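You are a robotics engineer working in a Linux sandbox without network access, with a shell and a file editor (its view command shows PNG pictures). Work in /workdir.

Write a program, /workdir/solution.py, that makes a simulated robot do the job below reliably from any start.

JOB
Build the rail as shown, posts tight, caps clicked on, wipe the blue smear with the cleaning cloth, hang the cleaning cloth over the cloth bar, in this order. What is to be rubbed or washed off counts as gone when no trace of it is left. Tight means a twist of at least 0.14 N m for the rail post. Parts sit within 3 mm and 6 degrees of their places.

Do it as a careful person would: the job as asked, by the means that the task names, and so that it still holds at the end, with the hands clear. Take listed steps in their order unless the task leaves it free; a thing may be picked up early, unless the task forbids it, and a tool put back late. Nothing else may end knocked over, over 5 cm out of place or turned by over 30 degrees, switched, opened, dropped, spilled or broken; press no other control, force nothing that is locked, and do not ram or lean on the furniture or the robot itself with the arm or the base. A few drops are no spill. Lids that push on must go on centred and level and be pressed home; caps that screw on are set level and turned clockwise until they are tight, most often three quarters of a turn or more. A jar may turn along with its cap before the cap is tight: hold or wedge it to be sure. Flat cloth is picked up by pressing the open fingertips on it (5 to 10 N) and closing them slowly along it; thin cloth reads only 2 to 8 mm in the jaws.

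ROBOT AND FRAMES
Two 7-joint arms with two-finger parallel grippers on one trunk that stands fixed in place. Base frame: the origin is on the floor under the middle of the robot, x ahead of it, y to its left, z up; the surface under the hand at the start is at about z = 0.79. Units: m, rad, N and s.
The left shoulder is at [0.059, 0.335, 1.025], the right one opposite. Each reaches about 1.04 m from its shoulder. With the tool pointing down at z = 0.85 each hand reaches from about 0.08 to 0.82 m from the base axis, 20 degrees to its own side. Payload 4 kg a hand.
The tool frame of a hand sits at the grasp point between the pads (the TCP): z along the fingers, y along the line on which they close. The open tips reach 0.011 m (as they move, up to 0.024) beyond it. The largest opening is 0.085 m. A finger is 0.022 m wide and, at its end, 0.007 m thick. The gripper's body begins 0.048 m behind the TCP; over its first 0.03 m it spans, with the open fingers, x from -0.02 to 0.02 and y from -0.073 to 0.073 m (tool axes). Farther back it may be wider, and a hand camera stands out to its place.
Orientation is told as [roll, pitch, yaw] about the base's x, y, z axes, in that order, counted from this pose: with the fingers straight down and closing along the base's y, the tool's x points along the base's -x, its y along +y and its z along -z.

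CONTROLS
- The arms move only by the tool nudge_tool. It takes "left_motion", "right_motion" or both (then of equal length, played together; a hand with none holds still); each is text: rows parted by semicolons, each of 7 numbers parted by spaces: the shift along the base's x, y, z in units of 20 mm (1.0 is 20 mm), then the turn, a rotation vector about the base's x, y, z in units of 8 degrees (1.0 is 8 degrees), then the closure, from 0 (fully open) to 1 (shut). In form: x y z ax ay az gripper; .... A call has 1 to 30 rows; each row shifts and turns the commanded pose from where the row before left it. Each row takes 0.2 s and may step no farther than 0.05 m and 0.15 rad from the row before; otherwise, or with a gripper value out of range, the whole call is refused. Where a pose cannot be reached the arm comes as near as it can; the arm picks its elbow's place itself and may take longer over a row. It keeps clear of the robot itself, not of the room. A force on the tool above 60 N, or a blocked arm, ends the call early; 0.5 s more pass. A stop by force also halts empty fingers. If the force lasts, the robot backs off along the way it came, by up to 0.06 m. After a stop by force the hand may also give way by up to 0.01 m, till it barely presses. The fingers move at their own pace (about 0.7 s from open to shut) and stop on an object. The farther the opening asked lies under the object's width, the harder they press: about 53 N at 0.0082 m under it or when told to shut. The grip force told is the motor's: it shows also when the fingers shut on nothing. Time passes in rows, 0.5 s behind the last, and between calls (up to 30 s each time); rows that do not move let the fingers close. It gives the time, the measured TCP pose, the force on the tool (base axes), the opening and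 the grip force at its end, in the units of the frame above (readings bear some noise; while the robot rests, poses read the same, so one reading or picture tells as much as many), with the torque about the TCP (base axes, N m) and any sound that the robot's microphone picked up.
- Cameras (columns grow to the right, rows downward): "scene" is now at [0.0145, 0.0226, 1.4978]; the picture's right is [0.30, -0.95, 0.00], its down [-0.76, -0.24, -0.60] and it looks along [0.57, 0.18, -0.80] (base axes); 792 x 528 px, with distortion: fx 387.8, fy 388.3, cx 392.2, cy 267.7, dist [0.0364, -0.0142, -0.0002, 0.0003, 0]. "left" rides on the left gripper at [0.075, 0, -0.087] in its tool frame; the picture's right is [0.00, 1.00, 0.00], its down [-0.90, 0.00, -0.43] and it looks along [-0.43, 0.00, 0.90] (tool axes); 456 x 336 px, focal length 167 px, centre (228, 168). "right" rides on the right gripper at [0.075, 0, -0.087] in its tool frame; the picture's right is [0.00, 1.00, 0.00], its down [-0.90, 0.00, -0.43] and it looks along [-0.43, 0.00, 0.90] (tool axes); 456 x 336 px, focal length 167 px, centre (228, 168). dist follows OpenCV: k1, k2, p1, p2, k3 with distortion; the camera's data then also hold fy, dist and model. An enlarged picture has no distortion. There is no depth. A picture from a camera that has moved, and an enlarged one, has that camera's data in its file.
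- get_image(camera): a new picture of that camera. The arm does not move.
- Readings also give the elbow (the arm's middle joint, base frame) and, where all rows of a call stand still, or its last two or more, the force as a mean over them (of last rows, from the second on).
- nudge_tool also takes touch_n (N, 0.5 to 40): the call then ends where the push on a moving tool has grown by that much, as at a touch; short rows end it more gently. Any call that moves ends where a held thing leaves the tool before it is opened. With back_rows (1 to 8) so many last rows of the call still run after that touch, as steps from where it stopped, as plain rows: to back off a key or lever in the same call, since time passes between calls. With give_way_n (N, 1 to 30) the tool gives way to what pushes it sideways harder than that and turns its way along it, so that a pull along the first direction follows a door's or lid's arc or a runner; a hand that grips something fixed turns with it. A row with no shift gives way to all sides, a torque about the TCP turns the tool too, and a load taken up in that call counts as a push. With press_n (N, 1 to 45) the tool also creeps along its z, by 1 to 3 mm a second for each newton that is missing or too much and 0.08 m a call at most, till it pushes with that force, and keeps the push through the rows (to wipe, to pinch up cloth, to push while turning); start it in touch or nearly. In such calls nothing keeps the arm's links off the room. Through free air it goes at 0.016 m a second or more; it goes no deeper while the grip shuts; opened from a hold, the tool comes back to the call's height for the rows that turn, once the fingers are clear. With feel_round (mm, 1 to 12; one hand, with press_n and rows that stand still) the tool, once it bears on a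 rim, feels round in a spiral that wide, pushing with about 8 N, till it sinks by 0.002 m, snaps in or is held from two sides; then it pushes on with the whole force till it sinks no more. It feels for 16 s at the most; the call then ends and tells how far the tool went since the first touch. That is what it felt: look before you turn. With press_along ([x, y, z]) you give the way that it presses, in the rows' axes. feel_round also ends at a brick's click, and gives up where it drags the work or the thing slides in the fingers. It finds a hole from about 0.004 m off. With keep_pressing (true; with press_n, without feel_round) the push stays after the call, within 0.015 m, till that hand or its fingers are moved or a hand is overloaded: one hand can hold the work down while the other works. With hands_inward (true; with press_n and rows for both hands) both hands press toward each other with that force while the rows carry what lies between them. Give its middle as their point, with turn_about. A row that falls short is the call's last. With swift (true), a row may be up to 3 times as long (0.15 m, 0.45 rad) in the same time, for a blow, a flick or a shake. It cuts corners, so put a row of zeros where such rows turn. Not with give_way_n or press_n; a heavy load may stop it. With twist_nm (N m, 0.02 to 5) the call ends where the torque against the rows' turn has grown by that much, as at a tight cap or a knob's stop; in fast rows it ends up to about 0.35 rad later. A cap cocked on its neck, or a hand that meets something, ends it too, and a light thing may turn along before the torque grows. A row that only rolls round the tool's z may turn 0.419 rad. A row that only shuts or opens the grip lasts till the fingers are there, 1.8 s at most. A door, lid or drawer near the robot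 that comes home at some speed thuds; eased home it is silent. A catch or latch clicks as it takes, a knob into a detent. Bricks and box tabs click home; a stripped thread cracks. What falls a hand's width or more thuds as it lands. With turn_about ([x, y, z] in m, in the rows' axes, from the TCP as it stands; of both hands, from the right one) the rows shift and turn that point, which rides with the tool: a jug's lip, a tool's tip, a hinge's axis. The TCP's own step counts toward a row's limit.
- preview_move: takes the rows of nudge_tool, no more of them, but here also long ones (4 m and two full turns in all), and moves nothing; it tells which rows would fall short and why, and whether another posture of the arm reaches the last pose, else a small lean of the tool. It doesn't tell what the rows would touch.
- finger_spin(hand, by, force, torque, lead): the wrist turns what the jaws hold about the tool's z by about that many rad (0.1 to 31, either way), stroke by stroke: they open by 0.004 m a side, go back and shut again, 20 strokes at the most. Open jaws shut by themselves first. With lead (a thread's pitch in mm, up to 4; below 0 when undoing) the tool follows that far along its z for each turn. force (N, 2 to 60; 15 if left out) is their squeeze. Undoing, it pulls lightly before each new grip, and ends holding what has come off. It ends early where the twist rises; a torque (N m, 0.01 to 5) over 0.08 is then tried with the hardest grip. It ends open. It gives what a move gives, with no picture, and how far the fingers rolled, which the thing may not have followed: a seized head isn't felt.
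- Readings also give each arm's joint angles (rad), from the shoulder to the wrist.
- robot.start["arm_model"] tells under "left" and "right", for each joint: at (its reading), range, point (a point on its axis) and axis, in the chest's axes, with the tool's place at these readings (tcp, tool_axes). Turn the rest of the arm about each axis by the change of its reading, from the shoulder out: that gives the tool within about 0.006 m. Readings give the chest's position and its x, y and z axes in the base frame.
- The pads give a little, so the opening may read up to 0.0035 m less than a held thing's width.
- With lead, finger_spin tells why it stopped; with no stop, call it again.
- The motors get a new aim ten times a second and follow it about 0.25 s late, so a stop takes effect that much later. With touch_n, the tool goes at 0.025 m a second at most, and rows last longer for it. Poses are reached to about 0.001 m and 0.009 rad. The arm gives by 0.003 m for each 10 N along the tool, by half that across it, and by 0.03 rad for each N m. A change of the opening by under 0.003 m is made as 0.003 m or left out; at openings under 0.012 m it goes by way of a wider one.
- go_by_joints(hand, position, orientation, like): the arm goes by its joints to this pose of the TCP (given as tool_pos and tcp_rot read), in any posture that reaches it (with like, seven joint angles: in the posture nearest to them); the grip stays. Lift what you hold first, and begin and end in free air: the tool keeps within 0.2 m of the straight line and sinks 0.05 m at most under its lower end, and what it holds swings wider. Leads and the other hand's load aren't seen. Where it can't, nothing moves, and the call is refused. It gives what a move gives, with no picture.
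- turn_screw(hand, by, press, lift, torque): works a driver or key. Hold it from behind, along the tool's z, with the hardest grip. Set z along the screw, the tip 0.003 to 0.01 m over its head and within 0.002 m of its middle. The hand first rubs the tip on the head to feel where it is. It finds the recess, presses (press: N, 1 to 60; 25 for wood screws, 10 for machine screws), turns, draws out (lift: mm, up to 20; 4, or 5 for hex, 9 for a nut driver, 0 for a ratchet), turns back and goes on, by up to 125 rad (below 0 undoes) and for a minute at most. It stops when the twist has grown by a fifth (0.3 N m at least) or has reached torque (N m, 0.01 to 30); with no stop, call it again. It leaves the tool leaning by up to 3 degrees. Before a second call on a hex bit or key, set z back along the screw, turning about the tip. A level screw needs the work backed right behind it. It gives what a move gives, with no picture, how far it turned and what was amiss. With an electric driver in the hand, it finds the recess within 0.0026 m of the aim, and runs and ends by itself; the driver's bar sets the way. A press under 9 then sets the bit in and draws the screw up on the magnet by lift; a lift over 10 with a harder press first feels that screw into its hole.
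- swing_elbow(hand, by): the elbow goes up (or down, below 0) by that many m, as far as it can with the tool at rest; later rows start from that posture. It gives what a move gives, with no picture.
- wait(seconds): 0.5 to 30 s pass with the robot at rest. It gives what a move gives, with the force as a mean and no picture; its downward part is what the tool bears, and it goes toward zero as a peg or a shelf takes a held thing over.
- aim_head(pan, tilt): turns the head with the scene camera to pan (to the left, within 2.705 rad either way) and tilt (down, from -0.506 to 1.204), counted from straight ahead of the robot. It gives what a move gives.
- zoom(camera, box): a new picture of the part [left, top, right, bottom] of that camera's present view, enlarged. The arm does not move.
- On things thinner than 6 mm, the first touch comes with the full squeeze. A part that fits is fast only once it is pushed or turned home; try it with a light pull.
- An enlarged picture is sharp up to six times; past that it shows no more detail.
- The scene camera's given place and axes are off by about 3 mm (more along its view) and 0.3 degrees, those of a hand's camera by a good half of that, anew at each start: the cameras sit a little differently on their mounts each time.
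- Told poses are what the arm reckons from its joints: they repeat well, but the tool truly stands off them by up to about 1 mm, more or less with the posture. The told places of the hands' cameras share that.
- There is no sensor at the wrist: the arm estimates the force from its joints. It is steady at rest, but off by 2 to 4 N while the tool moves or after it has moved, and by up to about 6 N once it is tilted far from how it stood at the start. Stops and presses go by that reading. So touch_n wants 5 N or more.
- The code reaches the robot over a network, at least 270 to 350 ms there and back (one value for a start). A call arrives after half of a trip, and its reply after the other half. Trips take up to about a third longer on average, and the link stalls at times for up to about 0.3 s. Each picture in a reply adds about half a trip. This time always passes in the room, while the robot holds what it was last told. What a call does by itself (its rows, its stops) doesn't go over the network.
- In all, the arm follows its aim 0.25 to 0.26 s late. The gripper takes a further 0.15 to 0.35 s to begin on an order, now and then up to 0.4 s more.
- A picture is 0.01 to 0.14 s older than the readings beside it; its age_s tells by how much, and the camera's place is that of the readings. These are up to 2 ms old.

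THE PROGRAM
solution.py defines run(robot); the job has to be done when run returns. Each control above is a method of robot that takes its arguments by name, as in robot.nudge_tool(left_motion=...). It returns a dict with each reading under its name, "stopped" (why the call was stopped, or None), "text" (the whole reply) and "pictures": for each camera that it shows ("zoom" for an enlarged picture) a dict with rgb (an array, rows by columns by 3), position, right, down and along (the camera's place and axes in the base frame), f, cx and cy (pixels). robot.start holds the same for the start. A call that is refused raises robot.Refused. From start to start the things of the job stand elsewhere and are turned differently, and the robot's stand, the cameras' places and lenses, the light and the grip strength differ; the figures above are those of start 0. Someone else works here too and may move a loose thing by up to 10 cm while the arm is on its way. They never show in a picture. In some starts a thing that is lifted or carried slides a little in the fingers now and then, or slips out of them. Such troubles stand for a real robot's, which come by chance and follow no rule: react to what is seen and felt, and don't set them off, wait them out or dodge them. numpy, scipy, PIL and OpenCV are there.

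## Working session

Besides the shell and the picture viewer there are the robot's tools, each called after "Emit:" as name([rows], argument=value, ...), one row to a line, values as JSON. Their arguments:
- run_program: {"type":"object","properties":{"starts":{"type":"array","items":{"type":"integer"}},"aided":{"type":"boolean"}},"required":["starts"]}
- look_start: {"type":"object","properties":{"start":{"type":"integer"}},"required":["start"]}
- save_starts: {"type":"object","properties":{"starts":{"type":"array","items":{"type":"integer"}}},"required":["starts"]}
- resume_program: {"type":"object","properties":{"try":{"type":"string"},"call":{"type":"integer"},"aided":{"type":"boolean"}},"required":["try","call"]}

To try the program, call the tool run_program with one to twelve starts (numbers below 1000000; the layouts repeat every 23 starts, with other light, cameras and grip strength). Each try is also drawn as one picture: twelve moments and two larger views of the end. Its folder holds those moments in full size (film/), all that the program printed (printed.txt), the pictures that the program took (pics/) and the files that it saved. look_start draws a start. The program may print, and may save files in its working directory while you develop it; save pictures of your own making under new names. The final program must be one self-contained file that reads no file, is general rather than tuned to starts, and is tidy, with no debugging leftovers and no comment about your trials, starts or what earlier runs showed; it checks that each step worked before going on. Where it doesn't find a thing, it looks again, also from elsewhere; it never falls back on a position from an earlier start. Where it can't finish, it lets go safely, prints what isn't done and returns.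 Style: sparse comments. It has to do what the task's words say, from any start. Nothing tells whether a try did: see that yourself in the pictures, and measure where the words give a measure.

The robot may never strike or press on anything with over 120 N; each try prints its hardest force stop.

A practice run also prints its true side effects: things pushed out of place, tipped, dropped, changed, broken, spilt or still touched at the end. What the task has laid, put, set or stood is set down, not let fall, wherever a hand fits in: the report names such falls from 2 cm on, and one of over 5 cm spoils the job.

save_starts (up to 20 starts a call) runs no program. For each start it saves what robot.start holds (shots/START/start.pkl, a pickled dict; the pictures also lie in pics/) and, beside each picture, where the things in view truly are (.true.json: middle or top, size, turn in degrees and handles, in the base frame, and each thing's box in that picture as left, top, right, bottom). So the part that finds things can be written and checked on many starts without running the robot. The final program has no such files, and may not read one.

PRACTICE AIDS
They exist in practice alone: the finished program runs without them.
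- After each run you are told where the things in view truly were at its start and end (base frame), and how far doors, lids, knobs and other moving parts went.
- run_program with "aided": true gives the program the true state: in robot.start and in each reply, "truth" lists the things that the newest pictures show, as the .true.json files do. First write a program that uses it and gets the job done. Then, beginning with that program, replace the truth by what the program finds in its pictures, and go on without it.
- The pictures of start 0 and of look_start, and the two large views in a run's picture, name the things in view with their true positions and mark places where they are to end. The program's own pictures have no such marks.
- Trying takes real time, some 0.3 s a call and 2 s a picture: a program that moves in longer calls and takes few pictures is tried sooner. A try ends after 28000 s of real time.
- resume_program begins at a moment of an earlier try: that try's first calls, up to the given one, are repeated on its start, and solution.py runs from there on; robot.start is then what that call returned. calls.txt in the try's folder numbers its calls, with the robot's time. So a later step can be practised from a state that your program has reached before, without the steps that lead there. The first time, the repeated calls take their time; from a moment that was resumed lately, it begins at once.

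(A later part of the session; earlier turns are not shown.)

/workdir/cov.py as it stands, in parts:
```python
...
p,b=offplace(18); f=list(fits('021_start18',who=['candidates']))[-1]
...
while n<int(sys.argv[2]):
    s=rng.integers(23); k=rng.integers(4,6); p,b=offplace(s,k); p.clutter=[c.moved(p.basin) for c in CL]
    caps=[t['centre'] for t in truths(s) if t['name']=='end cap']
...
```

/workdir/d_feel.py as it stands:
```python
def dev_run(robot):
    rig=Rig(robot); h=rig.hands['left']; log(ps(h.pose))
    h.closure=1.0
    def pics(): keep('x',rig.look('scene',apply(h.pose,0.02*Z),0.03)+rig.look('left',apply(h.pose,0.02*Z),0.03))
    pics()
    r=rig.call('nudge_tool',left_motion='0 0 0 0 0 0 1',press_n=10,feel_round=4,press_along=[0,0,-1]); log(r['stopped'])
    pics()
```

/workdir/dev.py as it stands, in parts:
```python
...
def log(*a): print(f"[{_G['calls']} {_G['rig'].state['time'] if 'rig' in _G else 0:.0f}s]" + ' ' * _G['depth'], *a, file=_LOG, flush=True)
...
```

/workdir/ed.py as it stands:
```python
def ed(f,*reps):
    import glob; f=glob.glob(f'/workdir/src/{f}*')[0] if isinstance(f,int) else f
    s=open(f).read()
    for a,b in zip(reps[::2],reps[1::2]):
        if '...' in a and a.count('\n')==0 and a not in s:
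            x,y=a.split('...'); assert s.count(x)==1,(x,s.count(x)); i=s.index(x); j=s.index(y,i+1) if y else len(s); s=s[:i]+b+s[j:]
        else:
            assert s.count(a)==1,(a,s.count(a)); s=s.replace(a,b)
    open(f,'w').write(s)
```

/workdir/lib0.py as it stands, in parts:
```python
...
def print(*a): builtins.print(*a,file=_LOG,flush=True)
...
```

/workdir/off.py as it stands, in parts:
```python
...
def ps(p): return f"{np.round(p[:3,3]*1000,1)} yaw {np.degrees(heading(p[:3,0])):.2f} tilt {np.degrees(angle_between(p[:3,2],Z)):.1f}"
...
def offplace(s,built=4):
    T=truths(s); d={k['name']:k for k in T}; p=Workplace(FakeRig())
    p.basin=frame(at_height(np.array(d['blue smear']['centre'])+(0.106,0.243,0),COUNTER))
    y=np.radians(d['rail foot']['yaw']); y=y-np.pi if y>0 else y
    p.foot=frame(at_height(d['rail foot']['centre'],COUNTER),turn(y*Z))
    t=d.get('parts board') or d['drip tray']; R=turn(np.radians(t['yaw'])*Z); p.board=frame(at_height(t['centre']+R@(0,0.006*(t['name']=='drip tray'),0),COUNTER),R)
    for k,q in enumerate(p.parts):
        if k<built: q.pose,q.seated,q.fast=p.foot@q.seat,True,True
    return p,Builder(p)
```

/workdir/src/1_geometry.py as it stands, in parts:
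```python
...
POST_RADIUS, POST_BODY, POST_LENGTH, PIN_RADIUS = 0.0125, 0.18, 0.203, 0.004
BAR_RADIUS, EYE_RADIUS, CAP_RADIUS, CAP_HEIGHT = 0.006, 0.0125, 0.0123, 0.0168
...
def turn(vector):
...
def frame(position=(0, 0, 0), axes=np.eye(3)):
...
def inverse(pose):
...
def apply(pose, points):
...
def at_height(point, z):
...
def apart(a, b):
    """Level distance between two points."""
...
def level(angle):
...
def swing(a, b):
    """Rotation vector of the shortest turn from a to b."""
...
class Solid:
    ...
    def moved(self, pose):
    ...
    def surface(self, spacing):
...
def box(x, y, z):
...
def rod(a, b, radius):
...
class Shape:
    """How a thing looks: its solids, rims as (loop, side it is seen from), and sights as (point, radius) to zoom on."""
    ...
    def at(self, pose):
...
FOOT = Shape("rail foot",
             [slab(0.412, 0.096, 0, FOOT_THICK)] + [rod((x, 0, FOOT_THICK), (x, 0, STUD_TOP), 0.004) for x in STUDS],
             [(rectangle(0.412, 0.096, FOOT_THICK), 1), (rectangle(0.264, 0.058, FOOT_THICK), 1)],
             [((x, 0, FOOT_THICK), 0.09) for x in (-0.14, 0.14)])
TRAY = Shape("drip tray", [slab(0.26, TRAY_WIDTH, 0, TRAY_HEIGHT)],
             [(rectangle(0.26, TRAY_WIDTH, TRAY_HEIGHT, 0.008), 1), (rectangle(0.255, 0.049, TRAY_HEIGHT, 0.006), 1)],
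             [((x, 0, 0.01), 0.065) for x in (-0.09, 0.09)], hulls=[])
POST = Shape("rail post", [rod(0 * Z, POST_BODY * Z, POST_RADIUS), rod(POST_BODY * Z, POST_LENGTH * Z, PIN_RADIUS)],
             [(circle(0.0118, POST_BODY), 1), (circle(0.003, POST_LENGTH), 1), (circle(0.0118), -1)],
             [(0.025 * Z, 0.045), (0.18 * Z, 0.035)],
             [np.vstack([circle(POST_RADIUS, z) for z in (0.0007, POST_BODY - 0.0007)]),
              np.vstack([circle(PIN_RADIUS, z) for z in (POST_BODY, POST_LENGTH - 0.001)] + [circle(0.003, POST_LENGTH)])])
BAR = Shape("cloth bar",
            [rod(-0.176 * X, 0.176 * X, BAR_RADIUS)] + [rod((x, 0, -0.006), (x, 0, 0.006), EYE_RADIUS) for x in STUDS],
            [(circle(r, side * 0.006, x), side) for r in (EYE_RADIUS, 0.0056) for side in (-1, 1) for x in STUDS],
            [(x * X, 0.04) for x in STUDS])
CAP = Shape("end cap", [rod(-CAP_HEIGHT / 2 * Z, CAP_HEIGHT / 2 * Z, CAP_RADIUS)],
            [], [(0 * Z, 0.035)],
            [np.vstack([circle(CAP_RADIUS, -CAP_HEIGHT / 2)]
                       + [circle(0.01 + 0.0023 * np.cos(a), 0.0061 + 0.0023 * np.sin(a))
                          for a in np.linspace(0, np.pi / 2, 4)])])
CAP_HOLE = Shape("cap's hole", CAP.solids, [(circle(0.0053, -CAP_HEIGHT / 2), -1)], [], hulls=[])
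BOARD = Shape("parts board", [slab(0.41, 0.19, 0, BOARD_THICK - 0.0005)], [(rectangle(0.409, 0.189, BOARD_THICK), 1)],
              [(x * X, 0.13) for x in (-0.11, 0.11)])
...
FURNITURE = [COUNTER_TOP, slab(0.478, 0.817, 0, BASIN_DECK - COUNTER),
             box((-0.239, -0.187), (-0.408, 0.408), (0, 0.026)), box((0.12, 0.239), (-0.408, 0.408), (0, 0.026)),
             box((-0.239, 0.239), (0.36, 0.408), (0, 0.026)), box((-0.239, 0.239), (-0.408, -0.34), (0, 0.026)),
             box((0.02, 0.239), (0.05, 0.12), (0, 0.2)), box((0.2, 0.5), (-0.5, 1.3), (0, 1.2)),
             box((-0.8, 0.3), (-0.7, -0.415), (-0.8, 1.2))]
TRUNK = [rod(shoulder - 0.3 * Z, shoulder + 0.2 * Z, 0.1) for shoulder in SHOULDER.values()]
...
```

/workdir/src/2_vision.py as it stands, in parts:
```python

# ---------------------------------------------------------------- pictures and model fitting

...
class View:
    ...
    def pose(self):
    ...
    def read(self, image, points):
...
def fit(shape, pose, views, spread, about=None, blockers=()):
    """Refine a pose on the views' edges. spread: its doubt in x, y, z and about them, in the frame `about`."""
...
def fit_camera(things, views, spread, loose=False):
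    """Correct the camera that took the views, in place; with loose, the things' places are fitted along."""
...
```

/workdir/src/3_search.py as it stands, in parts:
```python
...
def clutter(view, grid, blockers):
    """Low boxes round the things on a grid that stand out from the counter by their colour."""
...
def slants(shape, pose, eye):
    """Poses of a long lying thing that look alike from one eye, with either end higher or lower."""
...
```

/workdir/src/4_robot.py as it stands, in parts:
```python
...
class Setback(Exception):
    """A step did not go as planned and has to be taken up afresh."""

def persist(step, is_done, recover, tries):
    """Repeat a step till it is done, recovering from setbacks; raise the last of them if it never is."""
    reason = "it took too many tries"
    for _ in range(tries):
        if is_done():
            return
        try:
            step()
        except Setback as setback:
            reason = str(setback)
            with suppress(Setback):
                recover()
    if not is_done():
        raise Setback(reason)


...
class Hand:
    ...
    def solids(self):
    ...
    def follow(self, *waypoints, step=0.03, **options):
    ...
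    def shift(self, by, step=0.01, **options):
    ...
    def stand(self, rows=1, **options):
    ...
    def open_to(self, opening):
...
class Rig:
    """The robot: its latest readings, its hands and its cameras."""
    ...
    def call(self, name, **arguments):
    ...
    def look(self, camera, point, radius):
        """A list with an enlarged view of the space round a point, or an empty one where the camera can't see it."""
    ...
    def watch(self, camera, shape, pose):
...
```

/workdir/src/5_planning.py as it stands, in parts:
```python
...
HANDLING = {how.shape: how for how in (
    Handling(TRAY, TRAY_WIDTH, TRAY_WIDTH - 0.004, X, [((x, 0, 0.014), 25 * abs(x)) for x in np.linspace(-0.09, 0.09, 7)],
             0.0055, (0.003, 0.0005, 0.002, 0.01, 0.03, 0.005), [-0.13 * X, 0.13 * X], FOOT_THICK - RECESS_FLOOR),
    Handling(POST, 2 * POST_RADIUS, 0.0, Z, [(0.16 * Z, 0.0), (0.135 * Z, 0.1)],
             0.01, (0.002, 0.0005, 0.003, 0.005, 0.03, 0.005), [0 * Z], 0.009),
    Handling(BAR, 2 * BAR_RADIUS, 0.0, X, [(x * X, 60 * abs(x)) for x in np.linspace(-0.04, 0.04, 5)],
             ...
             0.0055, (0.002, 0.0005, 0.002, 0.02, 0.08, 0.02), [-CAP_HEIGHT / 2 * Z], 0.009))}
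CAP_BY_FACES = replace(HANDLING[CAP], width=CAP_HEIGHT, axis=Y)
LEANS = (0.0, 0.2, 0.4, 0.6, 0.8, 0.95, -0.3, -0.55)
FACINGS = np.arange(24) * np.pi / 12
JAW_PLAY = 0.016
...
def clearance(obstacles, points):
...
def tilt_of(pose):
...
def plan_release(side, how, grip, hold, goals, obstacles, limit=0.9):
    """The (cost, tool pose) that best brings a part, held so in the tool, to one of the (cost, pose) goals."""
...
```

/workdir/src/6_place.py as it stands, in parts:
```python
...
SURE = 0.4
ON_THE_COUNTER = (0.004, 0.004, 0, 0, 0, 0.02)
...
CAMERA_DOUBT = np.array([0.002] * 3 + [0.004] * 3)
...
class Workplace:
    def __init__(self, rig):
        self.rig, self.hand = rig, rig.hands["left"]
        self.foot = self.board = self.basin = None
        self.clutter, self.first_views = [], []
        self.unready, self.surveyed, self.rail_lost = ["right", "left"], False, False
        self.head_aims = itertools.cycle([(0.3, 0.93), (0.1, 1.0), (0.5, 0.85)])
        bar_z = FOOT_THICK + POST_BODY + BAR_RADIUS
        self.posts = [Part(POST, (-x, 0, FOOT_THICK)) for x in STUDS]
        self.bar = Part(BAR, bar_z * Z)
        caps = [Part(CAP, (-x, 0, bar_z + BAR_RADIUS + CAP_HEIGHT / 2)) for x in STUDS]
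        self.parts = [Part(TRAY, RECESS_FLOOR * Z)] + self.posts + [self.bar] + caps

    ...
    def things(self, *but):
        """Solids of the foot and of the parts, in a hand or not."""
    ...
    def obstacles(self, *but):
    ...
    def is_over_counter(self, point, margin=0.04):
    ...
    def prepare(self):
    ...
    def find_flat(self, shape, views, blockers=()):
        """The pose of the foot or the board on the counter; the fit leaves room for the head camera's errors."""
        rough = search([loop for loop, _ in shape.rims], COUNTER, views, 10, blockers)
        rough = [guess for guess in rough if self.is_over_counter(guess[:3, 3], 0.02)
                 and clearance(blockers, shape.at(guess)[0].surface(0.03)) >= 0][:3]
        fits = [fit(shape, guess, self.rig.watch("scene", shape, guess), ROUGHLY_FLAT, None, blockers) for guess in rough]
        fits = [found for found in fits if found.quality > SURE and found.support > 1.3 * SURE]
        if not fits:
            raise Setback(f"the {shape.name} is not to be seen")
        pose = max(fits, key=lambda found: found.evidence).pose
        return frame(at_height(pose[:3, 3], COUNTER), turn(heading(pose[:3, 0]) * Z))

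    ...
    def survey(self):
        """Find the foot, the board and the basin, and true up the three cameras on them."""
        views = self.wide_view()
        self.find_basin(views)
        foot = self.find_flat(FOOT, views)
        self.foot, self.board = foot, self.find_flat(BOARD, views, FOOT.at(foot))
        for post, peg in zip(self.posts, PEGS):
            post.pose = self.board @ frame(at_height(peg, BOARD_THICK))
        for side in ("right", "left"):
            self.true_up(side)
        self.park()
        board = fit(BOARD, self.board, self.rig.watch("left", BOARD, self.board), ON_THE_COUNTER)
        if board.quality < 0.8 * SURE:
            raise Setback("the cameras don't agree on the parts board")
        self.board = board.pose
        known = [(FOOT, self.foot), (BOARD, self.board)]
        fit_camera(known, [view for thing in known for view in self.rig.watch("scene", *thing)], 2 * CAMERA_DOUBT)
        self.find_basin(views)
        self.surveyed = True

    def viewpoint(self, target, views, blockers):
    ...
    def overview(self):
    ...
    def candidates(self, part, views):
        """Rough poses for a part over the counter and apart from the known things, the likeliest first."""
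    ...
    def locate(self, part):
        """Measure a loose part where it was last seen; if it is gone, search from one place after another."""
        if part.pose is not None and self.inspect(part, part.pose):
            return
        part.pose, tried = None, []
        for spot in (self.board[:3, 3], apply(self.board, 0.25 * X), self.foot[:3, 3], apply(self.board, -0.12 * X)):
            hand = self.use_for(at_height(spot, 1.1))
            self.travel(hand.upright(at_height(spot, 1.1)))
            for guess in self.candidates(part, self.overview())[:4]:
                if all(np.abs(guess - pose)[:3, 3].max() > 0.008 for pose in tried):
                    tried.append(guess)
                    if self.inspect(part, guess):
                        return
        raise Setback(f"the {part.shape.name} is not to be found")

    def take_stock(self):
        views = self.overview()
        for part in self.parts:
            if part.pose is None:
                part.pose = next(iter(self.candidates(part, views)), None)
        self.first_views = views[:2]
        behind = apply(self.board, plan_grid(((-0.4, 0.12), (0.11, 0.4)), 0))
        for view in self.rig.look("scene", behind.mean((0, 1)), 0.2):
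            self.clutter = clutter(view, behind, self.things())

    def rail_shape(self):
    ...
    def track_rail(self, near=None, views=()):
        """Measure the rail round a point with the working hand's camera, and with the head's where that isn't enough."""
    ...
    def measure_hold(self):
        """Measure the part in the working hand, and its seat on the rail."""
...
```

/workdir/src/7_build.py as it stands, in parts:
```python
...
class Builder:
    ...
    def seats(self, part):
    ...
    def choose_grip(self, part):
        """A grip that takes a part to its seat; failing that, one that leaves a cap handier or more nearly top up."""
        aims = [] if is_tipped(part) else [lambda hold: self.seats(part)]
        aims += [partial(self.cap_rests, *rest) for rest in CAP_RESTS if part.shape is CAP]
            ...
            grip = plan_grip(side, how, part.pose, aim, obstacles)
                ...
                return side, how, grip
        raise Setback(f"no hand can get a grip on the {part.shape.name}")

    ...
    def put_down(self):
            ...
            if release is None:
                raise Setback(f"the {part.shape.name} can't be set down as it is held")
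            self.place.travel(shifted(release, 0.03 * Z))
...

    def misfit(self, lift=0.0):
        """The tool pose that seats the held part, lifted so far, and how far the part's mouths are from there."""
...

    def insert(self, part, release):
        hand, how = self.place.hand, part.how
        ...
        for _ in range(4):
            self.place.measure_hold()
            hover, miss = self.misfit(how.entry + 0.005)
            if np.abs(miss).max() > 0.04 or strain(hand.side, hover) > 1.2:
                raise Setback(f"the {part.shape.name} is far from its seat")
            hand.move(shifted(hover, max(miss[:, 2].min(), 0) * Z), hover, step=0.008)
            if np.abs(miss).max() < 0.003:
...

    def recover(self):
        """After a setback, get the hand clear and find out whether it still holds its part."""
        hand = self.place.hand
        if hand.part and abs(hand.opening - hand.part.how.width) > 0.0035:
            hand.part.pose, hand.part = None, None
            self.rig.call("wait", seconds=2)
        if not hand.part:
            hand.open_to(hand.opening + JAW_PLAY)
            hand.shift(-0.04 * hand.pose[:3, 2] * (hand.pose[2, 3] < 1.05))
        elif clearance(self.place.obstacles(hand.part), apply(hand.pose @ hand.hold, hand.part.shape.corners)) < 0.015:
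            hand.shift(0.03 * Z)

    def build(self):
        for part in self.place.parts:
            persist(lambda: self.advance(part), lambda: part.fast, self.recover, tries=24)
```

View /tmp/m.png

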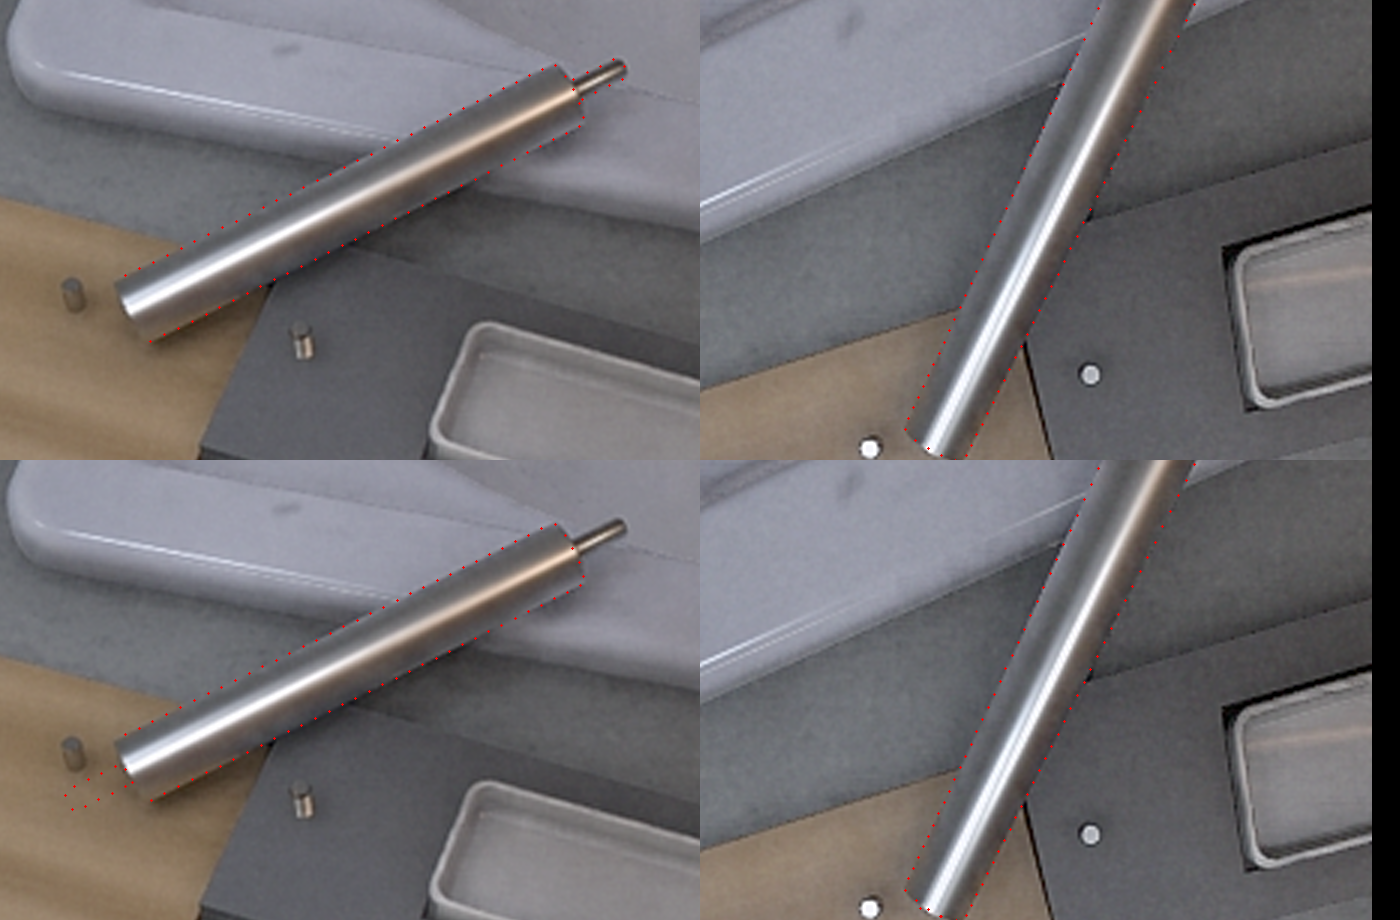

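```bash
cd /workdir && python3 - <<'EOF'
from ed import ed
ed(1,'BAR = Shape("cloth bar",','POST_PIN = Shape("post\'s pin", POST.solids, [], [], POST.hulls[1:])\nBAR = Shape("cloth bar",',
"# What stands on and round the board...# The furniture",'''# What stands on and round the board, in its frame: pegs and cradles, then the leaflet and the toiletries behind.
PEGS = ((0.14, 0.058, 0), (0.07, 0.058, 0))
OPEN_SPOTS = ((-0.05, 0.045), (0.0, 0.045), (0.0, 0.0), (0.04, -0.01), (0.15, -0.005))
BOARD_FITTINGS = ([rod(peg, at_height(peg, 0.022), 0.005) for peg in PEGS]
                  + [box((x - 0.006, x + 0.006), (-0.091, -0.049), (0, 0.022)) for x in (-0.115, 0.115)])
BYSTANDERS = [box((-0.66, -0.212), (-0.115, 0.09), (0, 0.268)), box((-0.7, -0.06), (0.33, 0.6), (0, 0.3))]

''')
ed(3,"        for way in (b - a, a - b)...",'''        axes = turn(swing(ends[1] - ends[0], b - a)) @ pose[:3, :3]
        yield frame((a + b) / 2 - axes @ shape.middle, axes)


def recognise(shape, guess, views, blockers=()):
    """The best fit of a loose thing near a rough pose; a cap is tried every way up, a long thing at several slants."""
    tilt = {BAR: (0.2, 0.02, 0.02), TRAY: (0.05, 0.02, 0.02), POST: (0.03, 0.03, 0), CAP: (0.08, 0.08, 0)}[shape]

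    def fitted(pose, doubt, tilt=tilt, model=shape):
        return fit(model, pose, views, (doubt,) * 3 + tilt, frame(apply(pose, shape.middle), pose[:3, :3]), blockers)

    def right_way_round(pose, mark):
        ways = [fitted(way, 0.001) for way in (pose, pose @ frame(2 * shape.middle, turn(np.pi * X)))]
        return max(ways, key=lambda way: fitted(way.pose, 0.0005, (0, 0, 0), mark).evidence)

    if shape is CAP:
        leans = [0 * X] + [lean * level(k * np.pi / 3) for lean in (0.6, 1.4) for k in range(6)]
        fits = [fitted(frame(guess[:3, 3], turn(lean)), 0.004, (0.25, 0.25, 0)) for lean in leans]
        return right_way_round(max(fits, key=lambda found: found.evidence).pose, CAP_HOLE)
    fits = [fitted(guess, doubt) for doubt in (0.003, 0.005, 0.009)]
    has_fallen = shape is POST and guess[2, 2] < 0.5
    if views and (has_fallen or shape is not POST and max(found.quality for found in fits) < 0.5):
        fits += [fitted(pose, 0.005) for pose in slants(shape, guess, views[0].eye)]
        fits.append(fitted(max(fits, key=lambda found: found.support).pose, 0.007))
    best = max(fits, key=lambda found: found.quality + found.support)
    return right_way_round(best.pose, POST_PIN) if has_fallen else best
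''')
ed(4,"    def nudge(self, steps, **options):...    def follow(",'''    def has_slipped(self):
        return self.part is not None and abs(self.opening - self.part.how.width) > 0.0035

    def nudge(self, steps, **options):
        """Play (shift, turn) steps; tells whether they ended at the touch asked for."""
        # A post that slides down to its pin stops no call, so it goes in short ones.
        size = 3 if self.part and self.part.shape is POST and not options else 30
        for k in range(0, len(steps), size):
            rows = [[*np.divide(shift, 0.02), *np.degrees(twist) / 8, self.closure] for shift, twist in steps[k:k + size]]
            motion = "; ".join(" ".join(f"{value:.5f}" for value in row) for row in rows)
            stopped = self.rig.call("nudge_tool", **{f"{self.side}_motion": motion}, **options)["stopped"]
            if self.has_slipped():
                raise Setback(f"the {self.part.shape.name} has slipped")
            if stopped and ("as was asked" in stopped or "feel_round" in options):
                return True
            if stopped:
                raise Setback(stopped)
        return False

''','''    reason = "it took too many tries"
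    for _ in range(tries):
        if is_done():
            return
        try:
            step()
        except Setback as setback:
            reason = str(setback)
            with suppress(Setback):
                recover()
''','''    reason = "it took too many tries"
    while tries > 0 and not is_done():
        tries -= 1
        try:
            step()
        except Setback as setback:
            reason, tries = str(setback), tries // 2 if isinstance(setback, Stuck) else tries
            with suppress(Setback):
                recover()
''','def persist(','''class Stuck(Setback):
    """A setback that is unlikely to pass."""


def persist(''')
ed(5,"CAP_BY_FACES = replace(HANDLING[CAP], width=CAP_HEIGHT, axis=Y)\n","""CAP_BY_FACES = replace(HANDLING[CAP], width=CAP_HEIGHT, axis=Y)
POST_BY_PIN = replace(HANDLING[POST], width=2 * PIN_RADIUS, play=(0.003, 0.0005, 0.005, 0.005, 0.12, 0.005))
""")
ed(6,"        self.clutter, self.first_views = [], []\n","        self.fixtures, self.first_views = [], []\n",
"        fixed = [s.moved(self.basin)...    def is_over_counter",'''        return self.fixtures + [s.moved(self.board) for s in BOARD.solids + BOARD_FITTINGS] + self.things(*but)

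    def furnish(self):
        self.fixtures = TRUNK + [s.moved(self.basin) for s in FURNITURE] + [s.moved(self.board) for s in BYSTANDERS]

''',"        for side in (\"right\", \"left\"):\n            self.true_up","        self.furnish()\n        for side in (\"right\", \"left\"):\n            self.true_up",
"        self.surveyed = True\n","        self.furnish()\n        self.surveyed = True\n","self.clutter = clutter(","self.fixtures += clutter(",
'        raise Setback(f"the {part.shape.name} is not to be found")','        raise Stuck(f"the {part.shape.name} is not to be found")',
"            for guess in self.candidates(part, self.overview())[:4]:\n",'''            views = self.overview()
            self.track_board(views)
            for guess in self.candidates(part, views)[:4]:
''',"    def take_stock(self):",'''    def track_board(self, views):
        found = fit(BOARD, self.board, views, ON_THE_COUNTER, blockers=self.things())
        with suppress(Setback):
            self.board = found.pose if found.quality > SURE else self.find_flat(BOARD, views, FOOT.at(self.foot))

    def take_stock(self):''',"shape.at(guess)[0].surface(0.03)) >= 0][:3]","apply(guess, 0.9 * shape.solids[0].surface(0.03))) >= 0][:3]",
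"    def measure_hold(self):...",'''    def measure_hold(self, at_seat=True):
        """Measure the part in the working hand, and its seat on the rail."""
        hand, shape = self.hand, self.hand.part.shape
        held, pads = hand.pose @ hand.hold, hand.pose @ frame(0.012 * Z)
        views = self.rig.watch(hand.side, shape, held) or self.rig.look(hand.side, apply(pads, 0.04 * X), 0.06)
        if at_seat:
            more = views if shape is CAP else self.rig.watch("scene", FOOT, self.foot) if shape is TRAY else []
            self.track_rail((self.foot @ hand.part.seat)[:3, 3], more)
        from_head = self.rig.watch("scene", shape, held)
        if at_seat and shape is BAR:
            rail_views = from_head + self.rig.watch("scene", FOOT, self.foot)
            fit_camera([(self.rail_shape(), self.foot)], rail_views, CAMERA_DOUBT / 2)
        near, far = (fit(shape, held, views + from_head, np.multiply(hand.part.how.play, (doubt, 1, doubt, 1, doubt, 1)),
                         pads, self.things(hand.part)) for doubt in (1, 3))
        found = far if far.quality > near.quality + 0.08 else near
        if found.quality < SURE:
            raise Setback(f"the {shape.name} is not seen well in the hand")
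        hand.hold = inverse(hand.pose) @ found.pose
''')
ed(7,'raise Setback(f"no hand can get','raise Stuck(f"no hand can get',
'''raise Setback(f"the {part.shape.name} can't be set''','''raise Stuck(f"the {part.shape.name} can't be set''',
"        self.place.measure_hold()\n        miss = self.misfit()[1]\n        if miss[:, 2].max() > min(0.55 * how.entry, 0.006) or np.abs(miss[:, :2]).max() > 0.004:\n            raise Setback(f\"the {part.shape.name} did not slide onto its seat\")\n",
'''        if not self.has_slid_on():
            if part.shape in (POST, CAP):
                hand.stand(press_n=10, feel_round=4, press_along=[0, 0, -1])
            if not self.has_slid_on():
                raise Setback(f"the {part.shape.name} did not slide onto its seat")
''',"    def insert(self",'''    def has_slid_on(self):
        self.place.measure_hold()
        miss, entry = self.misfit()[1], self.place.hand.part.how.entry
        return miss[:, 2].max() < min(0.55 * entry, 0.006) and np.abs(miss[:, :2]).max() < 0.004

    def insert(self''',"    def recover(self):...    def build",'''    def recover(self):
        """After a setback, get the hand clear and find out whether and how it still holds its part."""
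        hand, part = self.place.hand, self.place.hand.part
        if hand.has_slipped() and part.shape is POST and apart((hand.pose @ hand.hold)[:3, 3], part.pose[:3, 3]) > 0.005:
            part.how, hand.hold = POST_BY_PIN, frame(0.012 * Z - 0.192 * hand.hold[:3, 2], hand.hold[:3, :3])
        if hand.has_slipped():
            part.pose, hand.part = None, None
            self.rig.call("wait", seconds=2)
        if not hand.part:
            hand.open_to(hand.opening + JAW_PLAY)
            hand.shift(-0.04 * hand.pose[:3, 2] * (hand.pose[2, 3] < 1.05))
            return
        if clearance(self.place.obstacles(part), apply(hand.pose @ hand.hold, part.shape.corners)) < 0.015:
            hand.shift(0.03 * Z)
        self.place.measure_hold(at_seat=False)

''')
EOF
cat > d_fault.py <<'EOF'
# fault injection: drop parts on purpose (practice only)
_call2 = Rig.call
_F = {}
def _faulty(self, name, **k):
    side = 'left' if 'left_motion' in k else 'right' if 'right_motion' in k else None
    h = self.hands[side] if side else None
    if h and h.part and len(k) == 1:
        rng = _F['rng']; idx = _F['place'].parts.index(h.part); rows = [r.split() for r in k[side + '_motion'].split(';')]
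        for j, r in enumerate(rows):
            if idx not in _F['plan']: break
            _F['plan'][idx] -= 0.02 * np.linalg.norm(np.array(r[:3], float))
            if _F['plan'][idx] < 0:
                del _F['plan'][idx]; c = rows[0][6]; o = 1 - (h.part.how.width + 0.004) / 0.085
                rows = rows[:j] + [q[:6] + [f'{o:.4f}'] for q in rows[j:j + 3]]
                log('FAULT drop', h.part.shape.name, ps(h.pose @ h.hold), j)
                _call2(self, name, **{side + '_motion': '; '.join(' '.join(q) for q in rows)})
                return dict(_call2(self, name, **{side + '_motion': '0 0 0 0 0 0 ' + c}), stopped='the held thing left the tool (fault)')
    return _call2(self, name, **k)
def dev_run(robot):
    rng = np.random.default_rng(int(robot.start['pictures']['scene']['rgb'].sum()))
    place = Workplace(Rig(robot)); b = Builder(place)
    plan = {int(rng.integers(1, 3)): rng.uniform(0.04, 0.22), int(rng.choice([0, 3])): rng.uniform(0.05, 0.45), int(rng.integers(4, 6)): rng.uniform(0.05, 0.45)}
    _F.update(rng=rng, place=place, plan=plan); log('PLAN', plan); Rig.call = _faulty
    try: place.prepare(); b.build(); print('built')
    except Setback as e: print('Stopped', e)
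EOF
sed -i 's/grep "SETBACK\\|thud/grep "FAULT\\|SETBACK\\|thud/' sb; sed -i 's/    for k,q in enumerate(p.parts):/    p.furnish()\n    for k,q in enumerate(p.parts):/' off.py; sed -i 's/p.clutter=/p.fixtures+=/' cov.py; ./mk; python3 /tmp/d.py | grep "5[01].\. 15"
cat > /tmp/f.py <<'EOF'
import sys
exec(open('/workdir/off.py').read())
rng=np.random.default_rng(int(sys.argv[1])); n=0
while n<20:
    s=rng.integers(23); k=rng.integers(1,3); p,b=offplace(s,k); c=p.parts[k]
    p.bar.pose=p.board@frame((0,-0.07,0.024))
    if k==1: p.parts[2].pose=p.board@frame((0.07,0.058,0.008))
    u=rng.uniform(); pos=apply(p.board,PEGS[k-1])*u+(1-u)*(p.foot@c.seat)[:3,3]; yaw=rng.uniform(-180,180)
    R=turn(np.radians(yaw)*Z)@turn(np.pi/2*Y); best=None
    for pitch in np.linspace(-.2,.2,21):
        for z in np.arange(.8025,.85,.002):
            q=frame(at_height(pos,z),R@turn(pitch*Y))
            if clearance(p.obstacles(c),POST.at(q)[0].surface(0.008))>-0.0005:
                if best is None or apply(q,POST.middle)[2]<apply(best,POST.middle)[2]: best=q
                break
    if best is None or not p.is_over_counter(apply(best,POST.middle),0.0): continue
    c.pose=best; n+=1; t=time.time()
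    try:
        side,how,g=b.choose_grip(c); hold=inverse(g)@c.pose; r=plan_release(side,how,g,hold,b.seats(c),p.obstacles(c)); out=f"{side} {ps(g)} -> {ps(r[1])} {r[0]:.1f}"
    except Setback: out='NO GRIP'
    print(s,k,np.round(apply(best,POST.middle)*1000),round(yaw),round(np.degrees(tilt_of(best))),out,flush=True)
EOF
(OMP_NUM_THREADS=1 timeout 500 python3 /tmp/f.py 1 > /tmp/c1 & OMP_NUM_THREADS=1 timeout 500 python3 /tmp/f.py 2 > /tmp/c2; wait); cat /tmp/c1 /tmp/c2
```

```text
unused: ['STUD_TOP']
unused methods: []
long lines: [384, 1066, 1279, 1603]
1774 solution.py
   [510. 152. 814.] -42 -> [504. 155. 818.] -49 83 q0.39 s0.53
   [508. 154. 814.] -42 -> [501. 155. 822.] -49 83 q0.54 s0.54
   [508. 154. 814.] -42 -> [501. 154. 822.] -49 84 q0.41 s0.44
   [510. 152. 814.] -42 -> [502. 155. 820.] -49 83 q0.43 s0.53
10 2 [440. 207. 810.] -128 90 NO GRIP
18 2 [547. 156. 822.] -28 79 left [607.6 124.2 849.9] yaw -27.60 tilt 180.0 -> [457.2 143.7 971.7] yaw -119.00 tilt 101.5 1.5
18 1 [527.  77. 809.] -71 93 NO GRIP
2 1 [ 485. -286.  828.] -35 90 right [ 522.  -311.4  842.1] yaw 145.12 tilt 180.0 -> [ 398.1 -292.3  944. ] yaw 98.09 tilt 90.0 0.4
20 1 [492. -32. 828.] 90 90 left [491.9  38.5 842.1] yaw -89.87 tilt 180.0 -> [ 492.9 -248.6  969. ] yaw 114.32 tilt 90.0 0.6
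1 1 [345.  14. 823.] 173 101 left [274.3  22.3 822.1] yaw -6.93 tilt 168.5 -> [ 423.9 -238.3  969. ] yaw 11.63 tilt 90.0 0.5
17 2 [617. 408. 809.] 15 92 left [660.9 420.  820.7] yaw 14.84 tilt 180.0 -> [476.  223.4 943.5] yaw -110.00 tilt 87.7 1.9
21 1 [ 355. -126.  820.] 169 100 left [ 284.4 -112.5  821.2] yaw -10.83 tilt 168.5 -> [ 446.1 -211.   969.3] yaw 55.00 tilt 91.1 0.3
9 2 [472. 216. 817.] 44 83 left [521.9 264.3 842.8] yaw -135.54 tilt 180.0 -> [386.7 121.1 971.1] yaw -154.00 tilt 96.9 0.3
10 2 [398. 246. 828.] 150 79 left [359.8 267.6 850.9] yaw -29.77 tilt 180.0 -> [425.6  57.5 946.7] yaw -151.00 tilt 101.5 0.1
9 1 [506.   6. 828.] -15 90 left [550.   -5.7 842.1] yaw -14.64 tilt 180.0 -> [ 386.3 -233.6  944. ] yaw -122.67 tilt 90.0 1.1
8 1 [373. 164. 827.] 127 84 left [346.4 199.6 845.6] yaw -53.05 tilt 180.0 -> [ 380.4 -215.2  945.4] yaw 51.00 tilt 95.7 0.3
4 2 [428. 361. 821.] 122 81 left [391.4 419.3 845.6] yaw -57.64 tilt 180.0 -> [457.4 220.5 971.2] yaw -123.00 tilt 99.2 0.2
13 2 [446. 315. 814.] 91 90 left [444.2 385.3 828.1] yaw -88.91 tilt 180.0 -> [422.3  99.8 969. ] yaw 149.82 tilt 90.0 0.3
1 1 [481. 259. 810.] 66 90 left [515.  333.9 822.4] yaw -114.02 tilt 134.2 -> [ 404.2 -243.3  981.3] yaw 154.00 tilt 135.8 0.3
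17 2 [465. 360. 815.] 109 84 NO GRIP
8 1 [ 324. -115.  820.] 128 99 left [295.4 -78.  826.3] yaw -52.12 tilt 168.5 -> [ 380.5 -215.1  944.5] yaw 51.00 tilt 92.3 0.3
15 2 [494. 343. 809.] -10 91 NO GRIP
14 1 [ 349. -236.  823.] 52 101 NO GRIP
5 2 [514. 165. 811.] -79 93 left [522.7 120.5 822. ] yaw 101.48 tilt 180.0 -> [421.7  57.5 943.2] yaw 22.00 tilt 86.6 0.4
19 1 [380.  37. 822.] 113 100 left [361.7  81.  831.1] yaw -66.88 tilt 168.5 -> [ 409.6 -187.1  944.3] yaw 54.00 tilt 91.1 0.4
10 1 [484.  97. 815.] 82 93 left [493.4 166.5 824.5] yaw -97.72 tilt 180.0 -> [ 437.8 -296.3  968.2] yaw -121.00 tilt 86.6 0.8
4 2 [436. 276. 814.] -126 89 left [395.1 219.4 829.3] yaw 54.02 tilt 180.0 -> [461.9 245.1 969.3] yaw 102.00 tilt 91.1 0.2
5 2 [542. 364. 816.] 66 97 left [571.8 430.7 824.1] yaw -114.10 tilt 168.5 -> [418.5  56.2 970.4] yaw -158.00 tilt 94.6 0.4
8 1 [ 439. -206.  820.] -55 98 right [ 465.4 -245.2  827. ] yaw 124.55 tilt 168.5 -> [ 363.9 -214.7  944.8] yaw 126.00 tilt 93.4 0.4
13 2 [443. 402. 817.] 99 93 left [431.4 471.4 826.5] yaw -80.80 tilt 180.0 -> [434.1 120.3 968.2] yaw -90.00 tilt 86.6 0.4
13 2 [366.  77. 814.] -142 97 left [308.9  32.9 818.7] yaw 37.64 tilt 168.5 -> [434.1 120.2 970.1] yaw 90.00 tilt 94.6 0.3
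22 1 [586. 341. 810.] 65 90 left [615.8 404.1 824.1] yaw 64.73 tilt 180.0 -> [ 505.8 -187.3  969. ] yaw -125.34 tilt 90.0 1.0
11 2 [493. 116. 823.] -34 82 left [551.   77.9 846.5] yaw -33.64 tilt 180.0 -> [382.1  36.8 970.9] yaw -124.00 tilt 98.0 1.7
13 2 [391. 313. 821.] 130 83 left [346.5 365.6 846.8] yaw -49.64 tilt 180.0 -> [419.4  98.2 971.1] yaw -150.00 tilt 96.9 0.1
4 1 [569. 374. 818.] 41 96 left [621.5 419.4 824.2] yaw 40.94 tilt 180.0 -> [ 452.7 -128.4  967.6] yaw 57.00 tilt 84.3 1.3
1 2 [451. 315. 819.] 69 84 left [475.8 379.8 840.1] yaw -110.69 tilt 180.0 -> [377.8 115.  970.4] yaw -146.00 tilt 95.7 0.3
14 1 [ 330. -120.  828.] -102 90 left [ 315.6 -188.7  842.1] yaw -102.16 tilt 180.0 -> [ 303.4 -299.8  969. ] yaw -128.62 tilt 90.0 1.0
5 1 [ 507. -202.  822.] 73 100 left [ 528.8 -132.1  830.1] yaw -107.30 tilt 168.5 -> [ 487.7 -287.6  969.4] yaw 67.00 tilt 91.1 0.8
13 1 [400. 293. 810.] 121 90 left [377.4 331.8 824.1] yaw -59.33 tilt 180.0 -> [ 347.5 -243.   944. ] yaw 103.35 tilt 90.0 0.5
10 1 [573. 254. 814.] 33 96 left [630.9 292.2 820.2] yaw 33.14 tilt 180.0 -> [ 437.7 -296.3  967.6] yaw 59.00 tilt 84.3 1.1
2 2 [412.  73. 818.] -109 85 left [388.5   7.1 843.9] yaw 70.62 tilt 180.0 -> [431.4  87.1 970.6] yaw 86.00 tilt 94.6 0.3
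22 1 [580. -50. 828.] 37 90 left [616.  -23.1 842.1] yaw -142.63 tilt 180.0 -> [ 505.8 -187.3  944. ] yaw 39.66 tilt 90.0 0.8
3 1 [ 466. -190.  828.] 120 90 left [ 431.1 -129.3  842.1] yaw -60.12 tilt 180.0 -> [ 516.5 -265.6  969. ] yaw -0.90 tilt 90.0 0.8
8 1 [500.  -9. 828.] -4 90 left [570.3 -13.9 842.1] yaw -4.14 tilt 180.0 -> [ 380.5 -215.1  969. ] yaw -129.17 tilt 90.0 1.2
```

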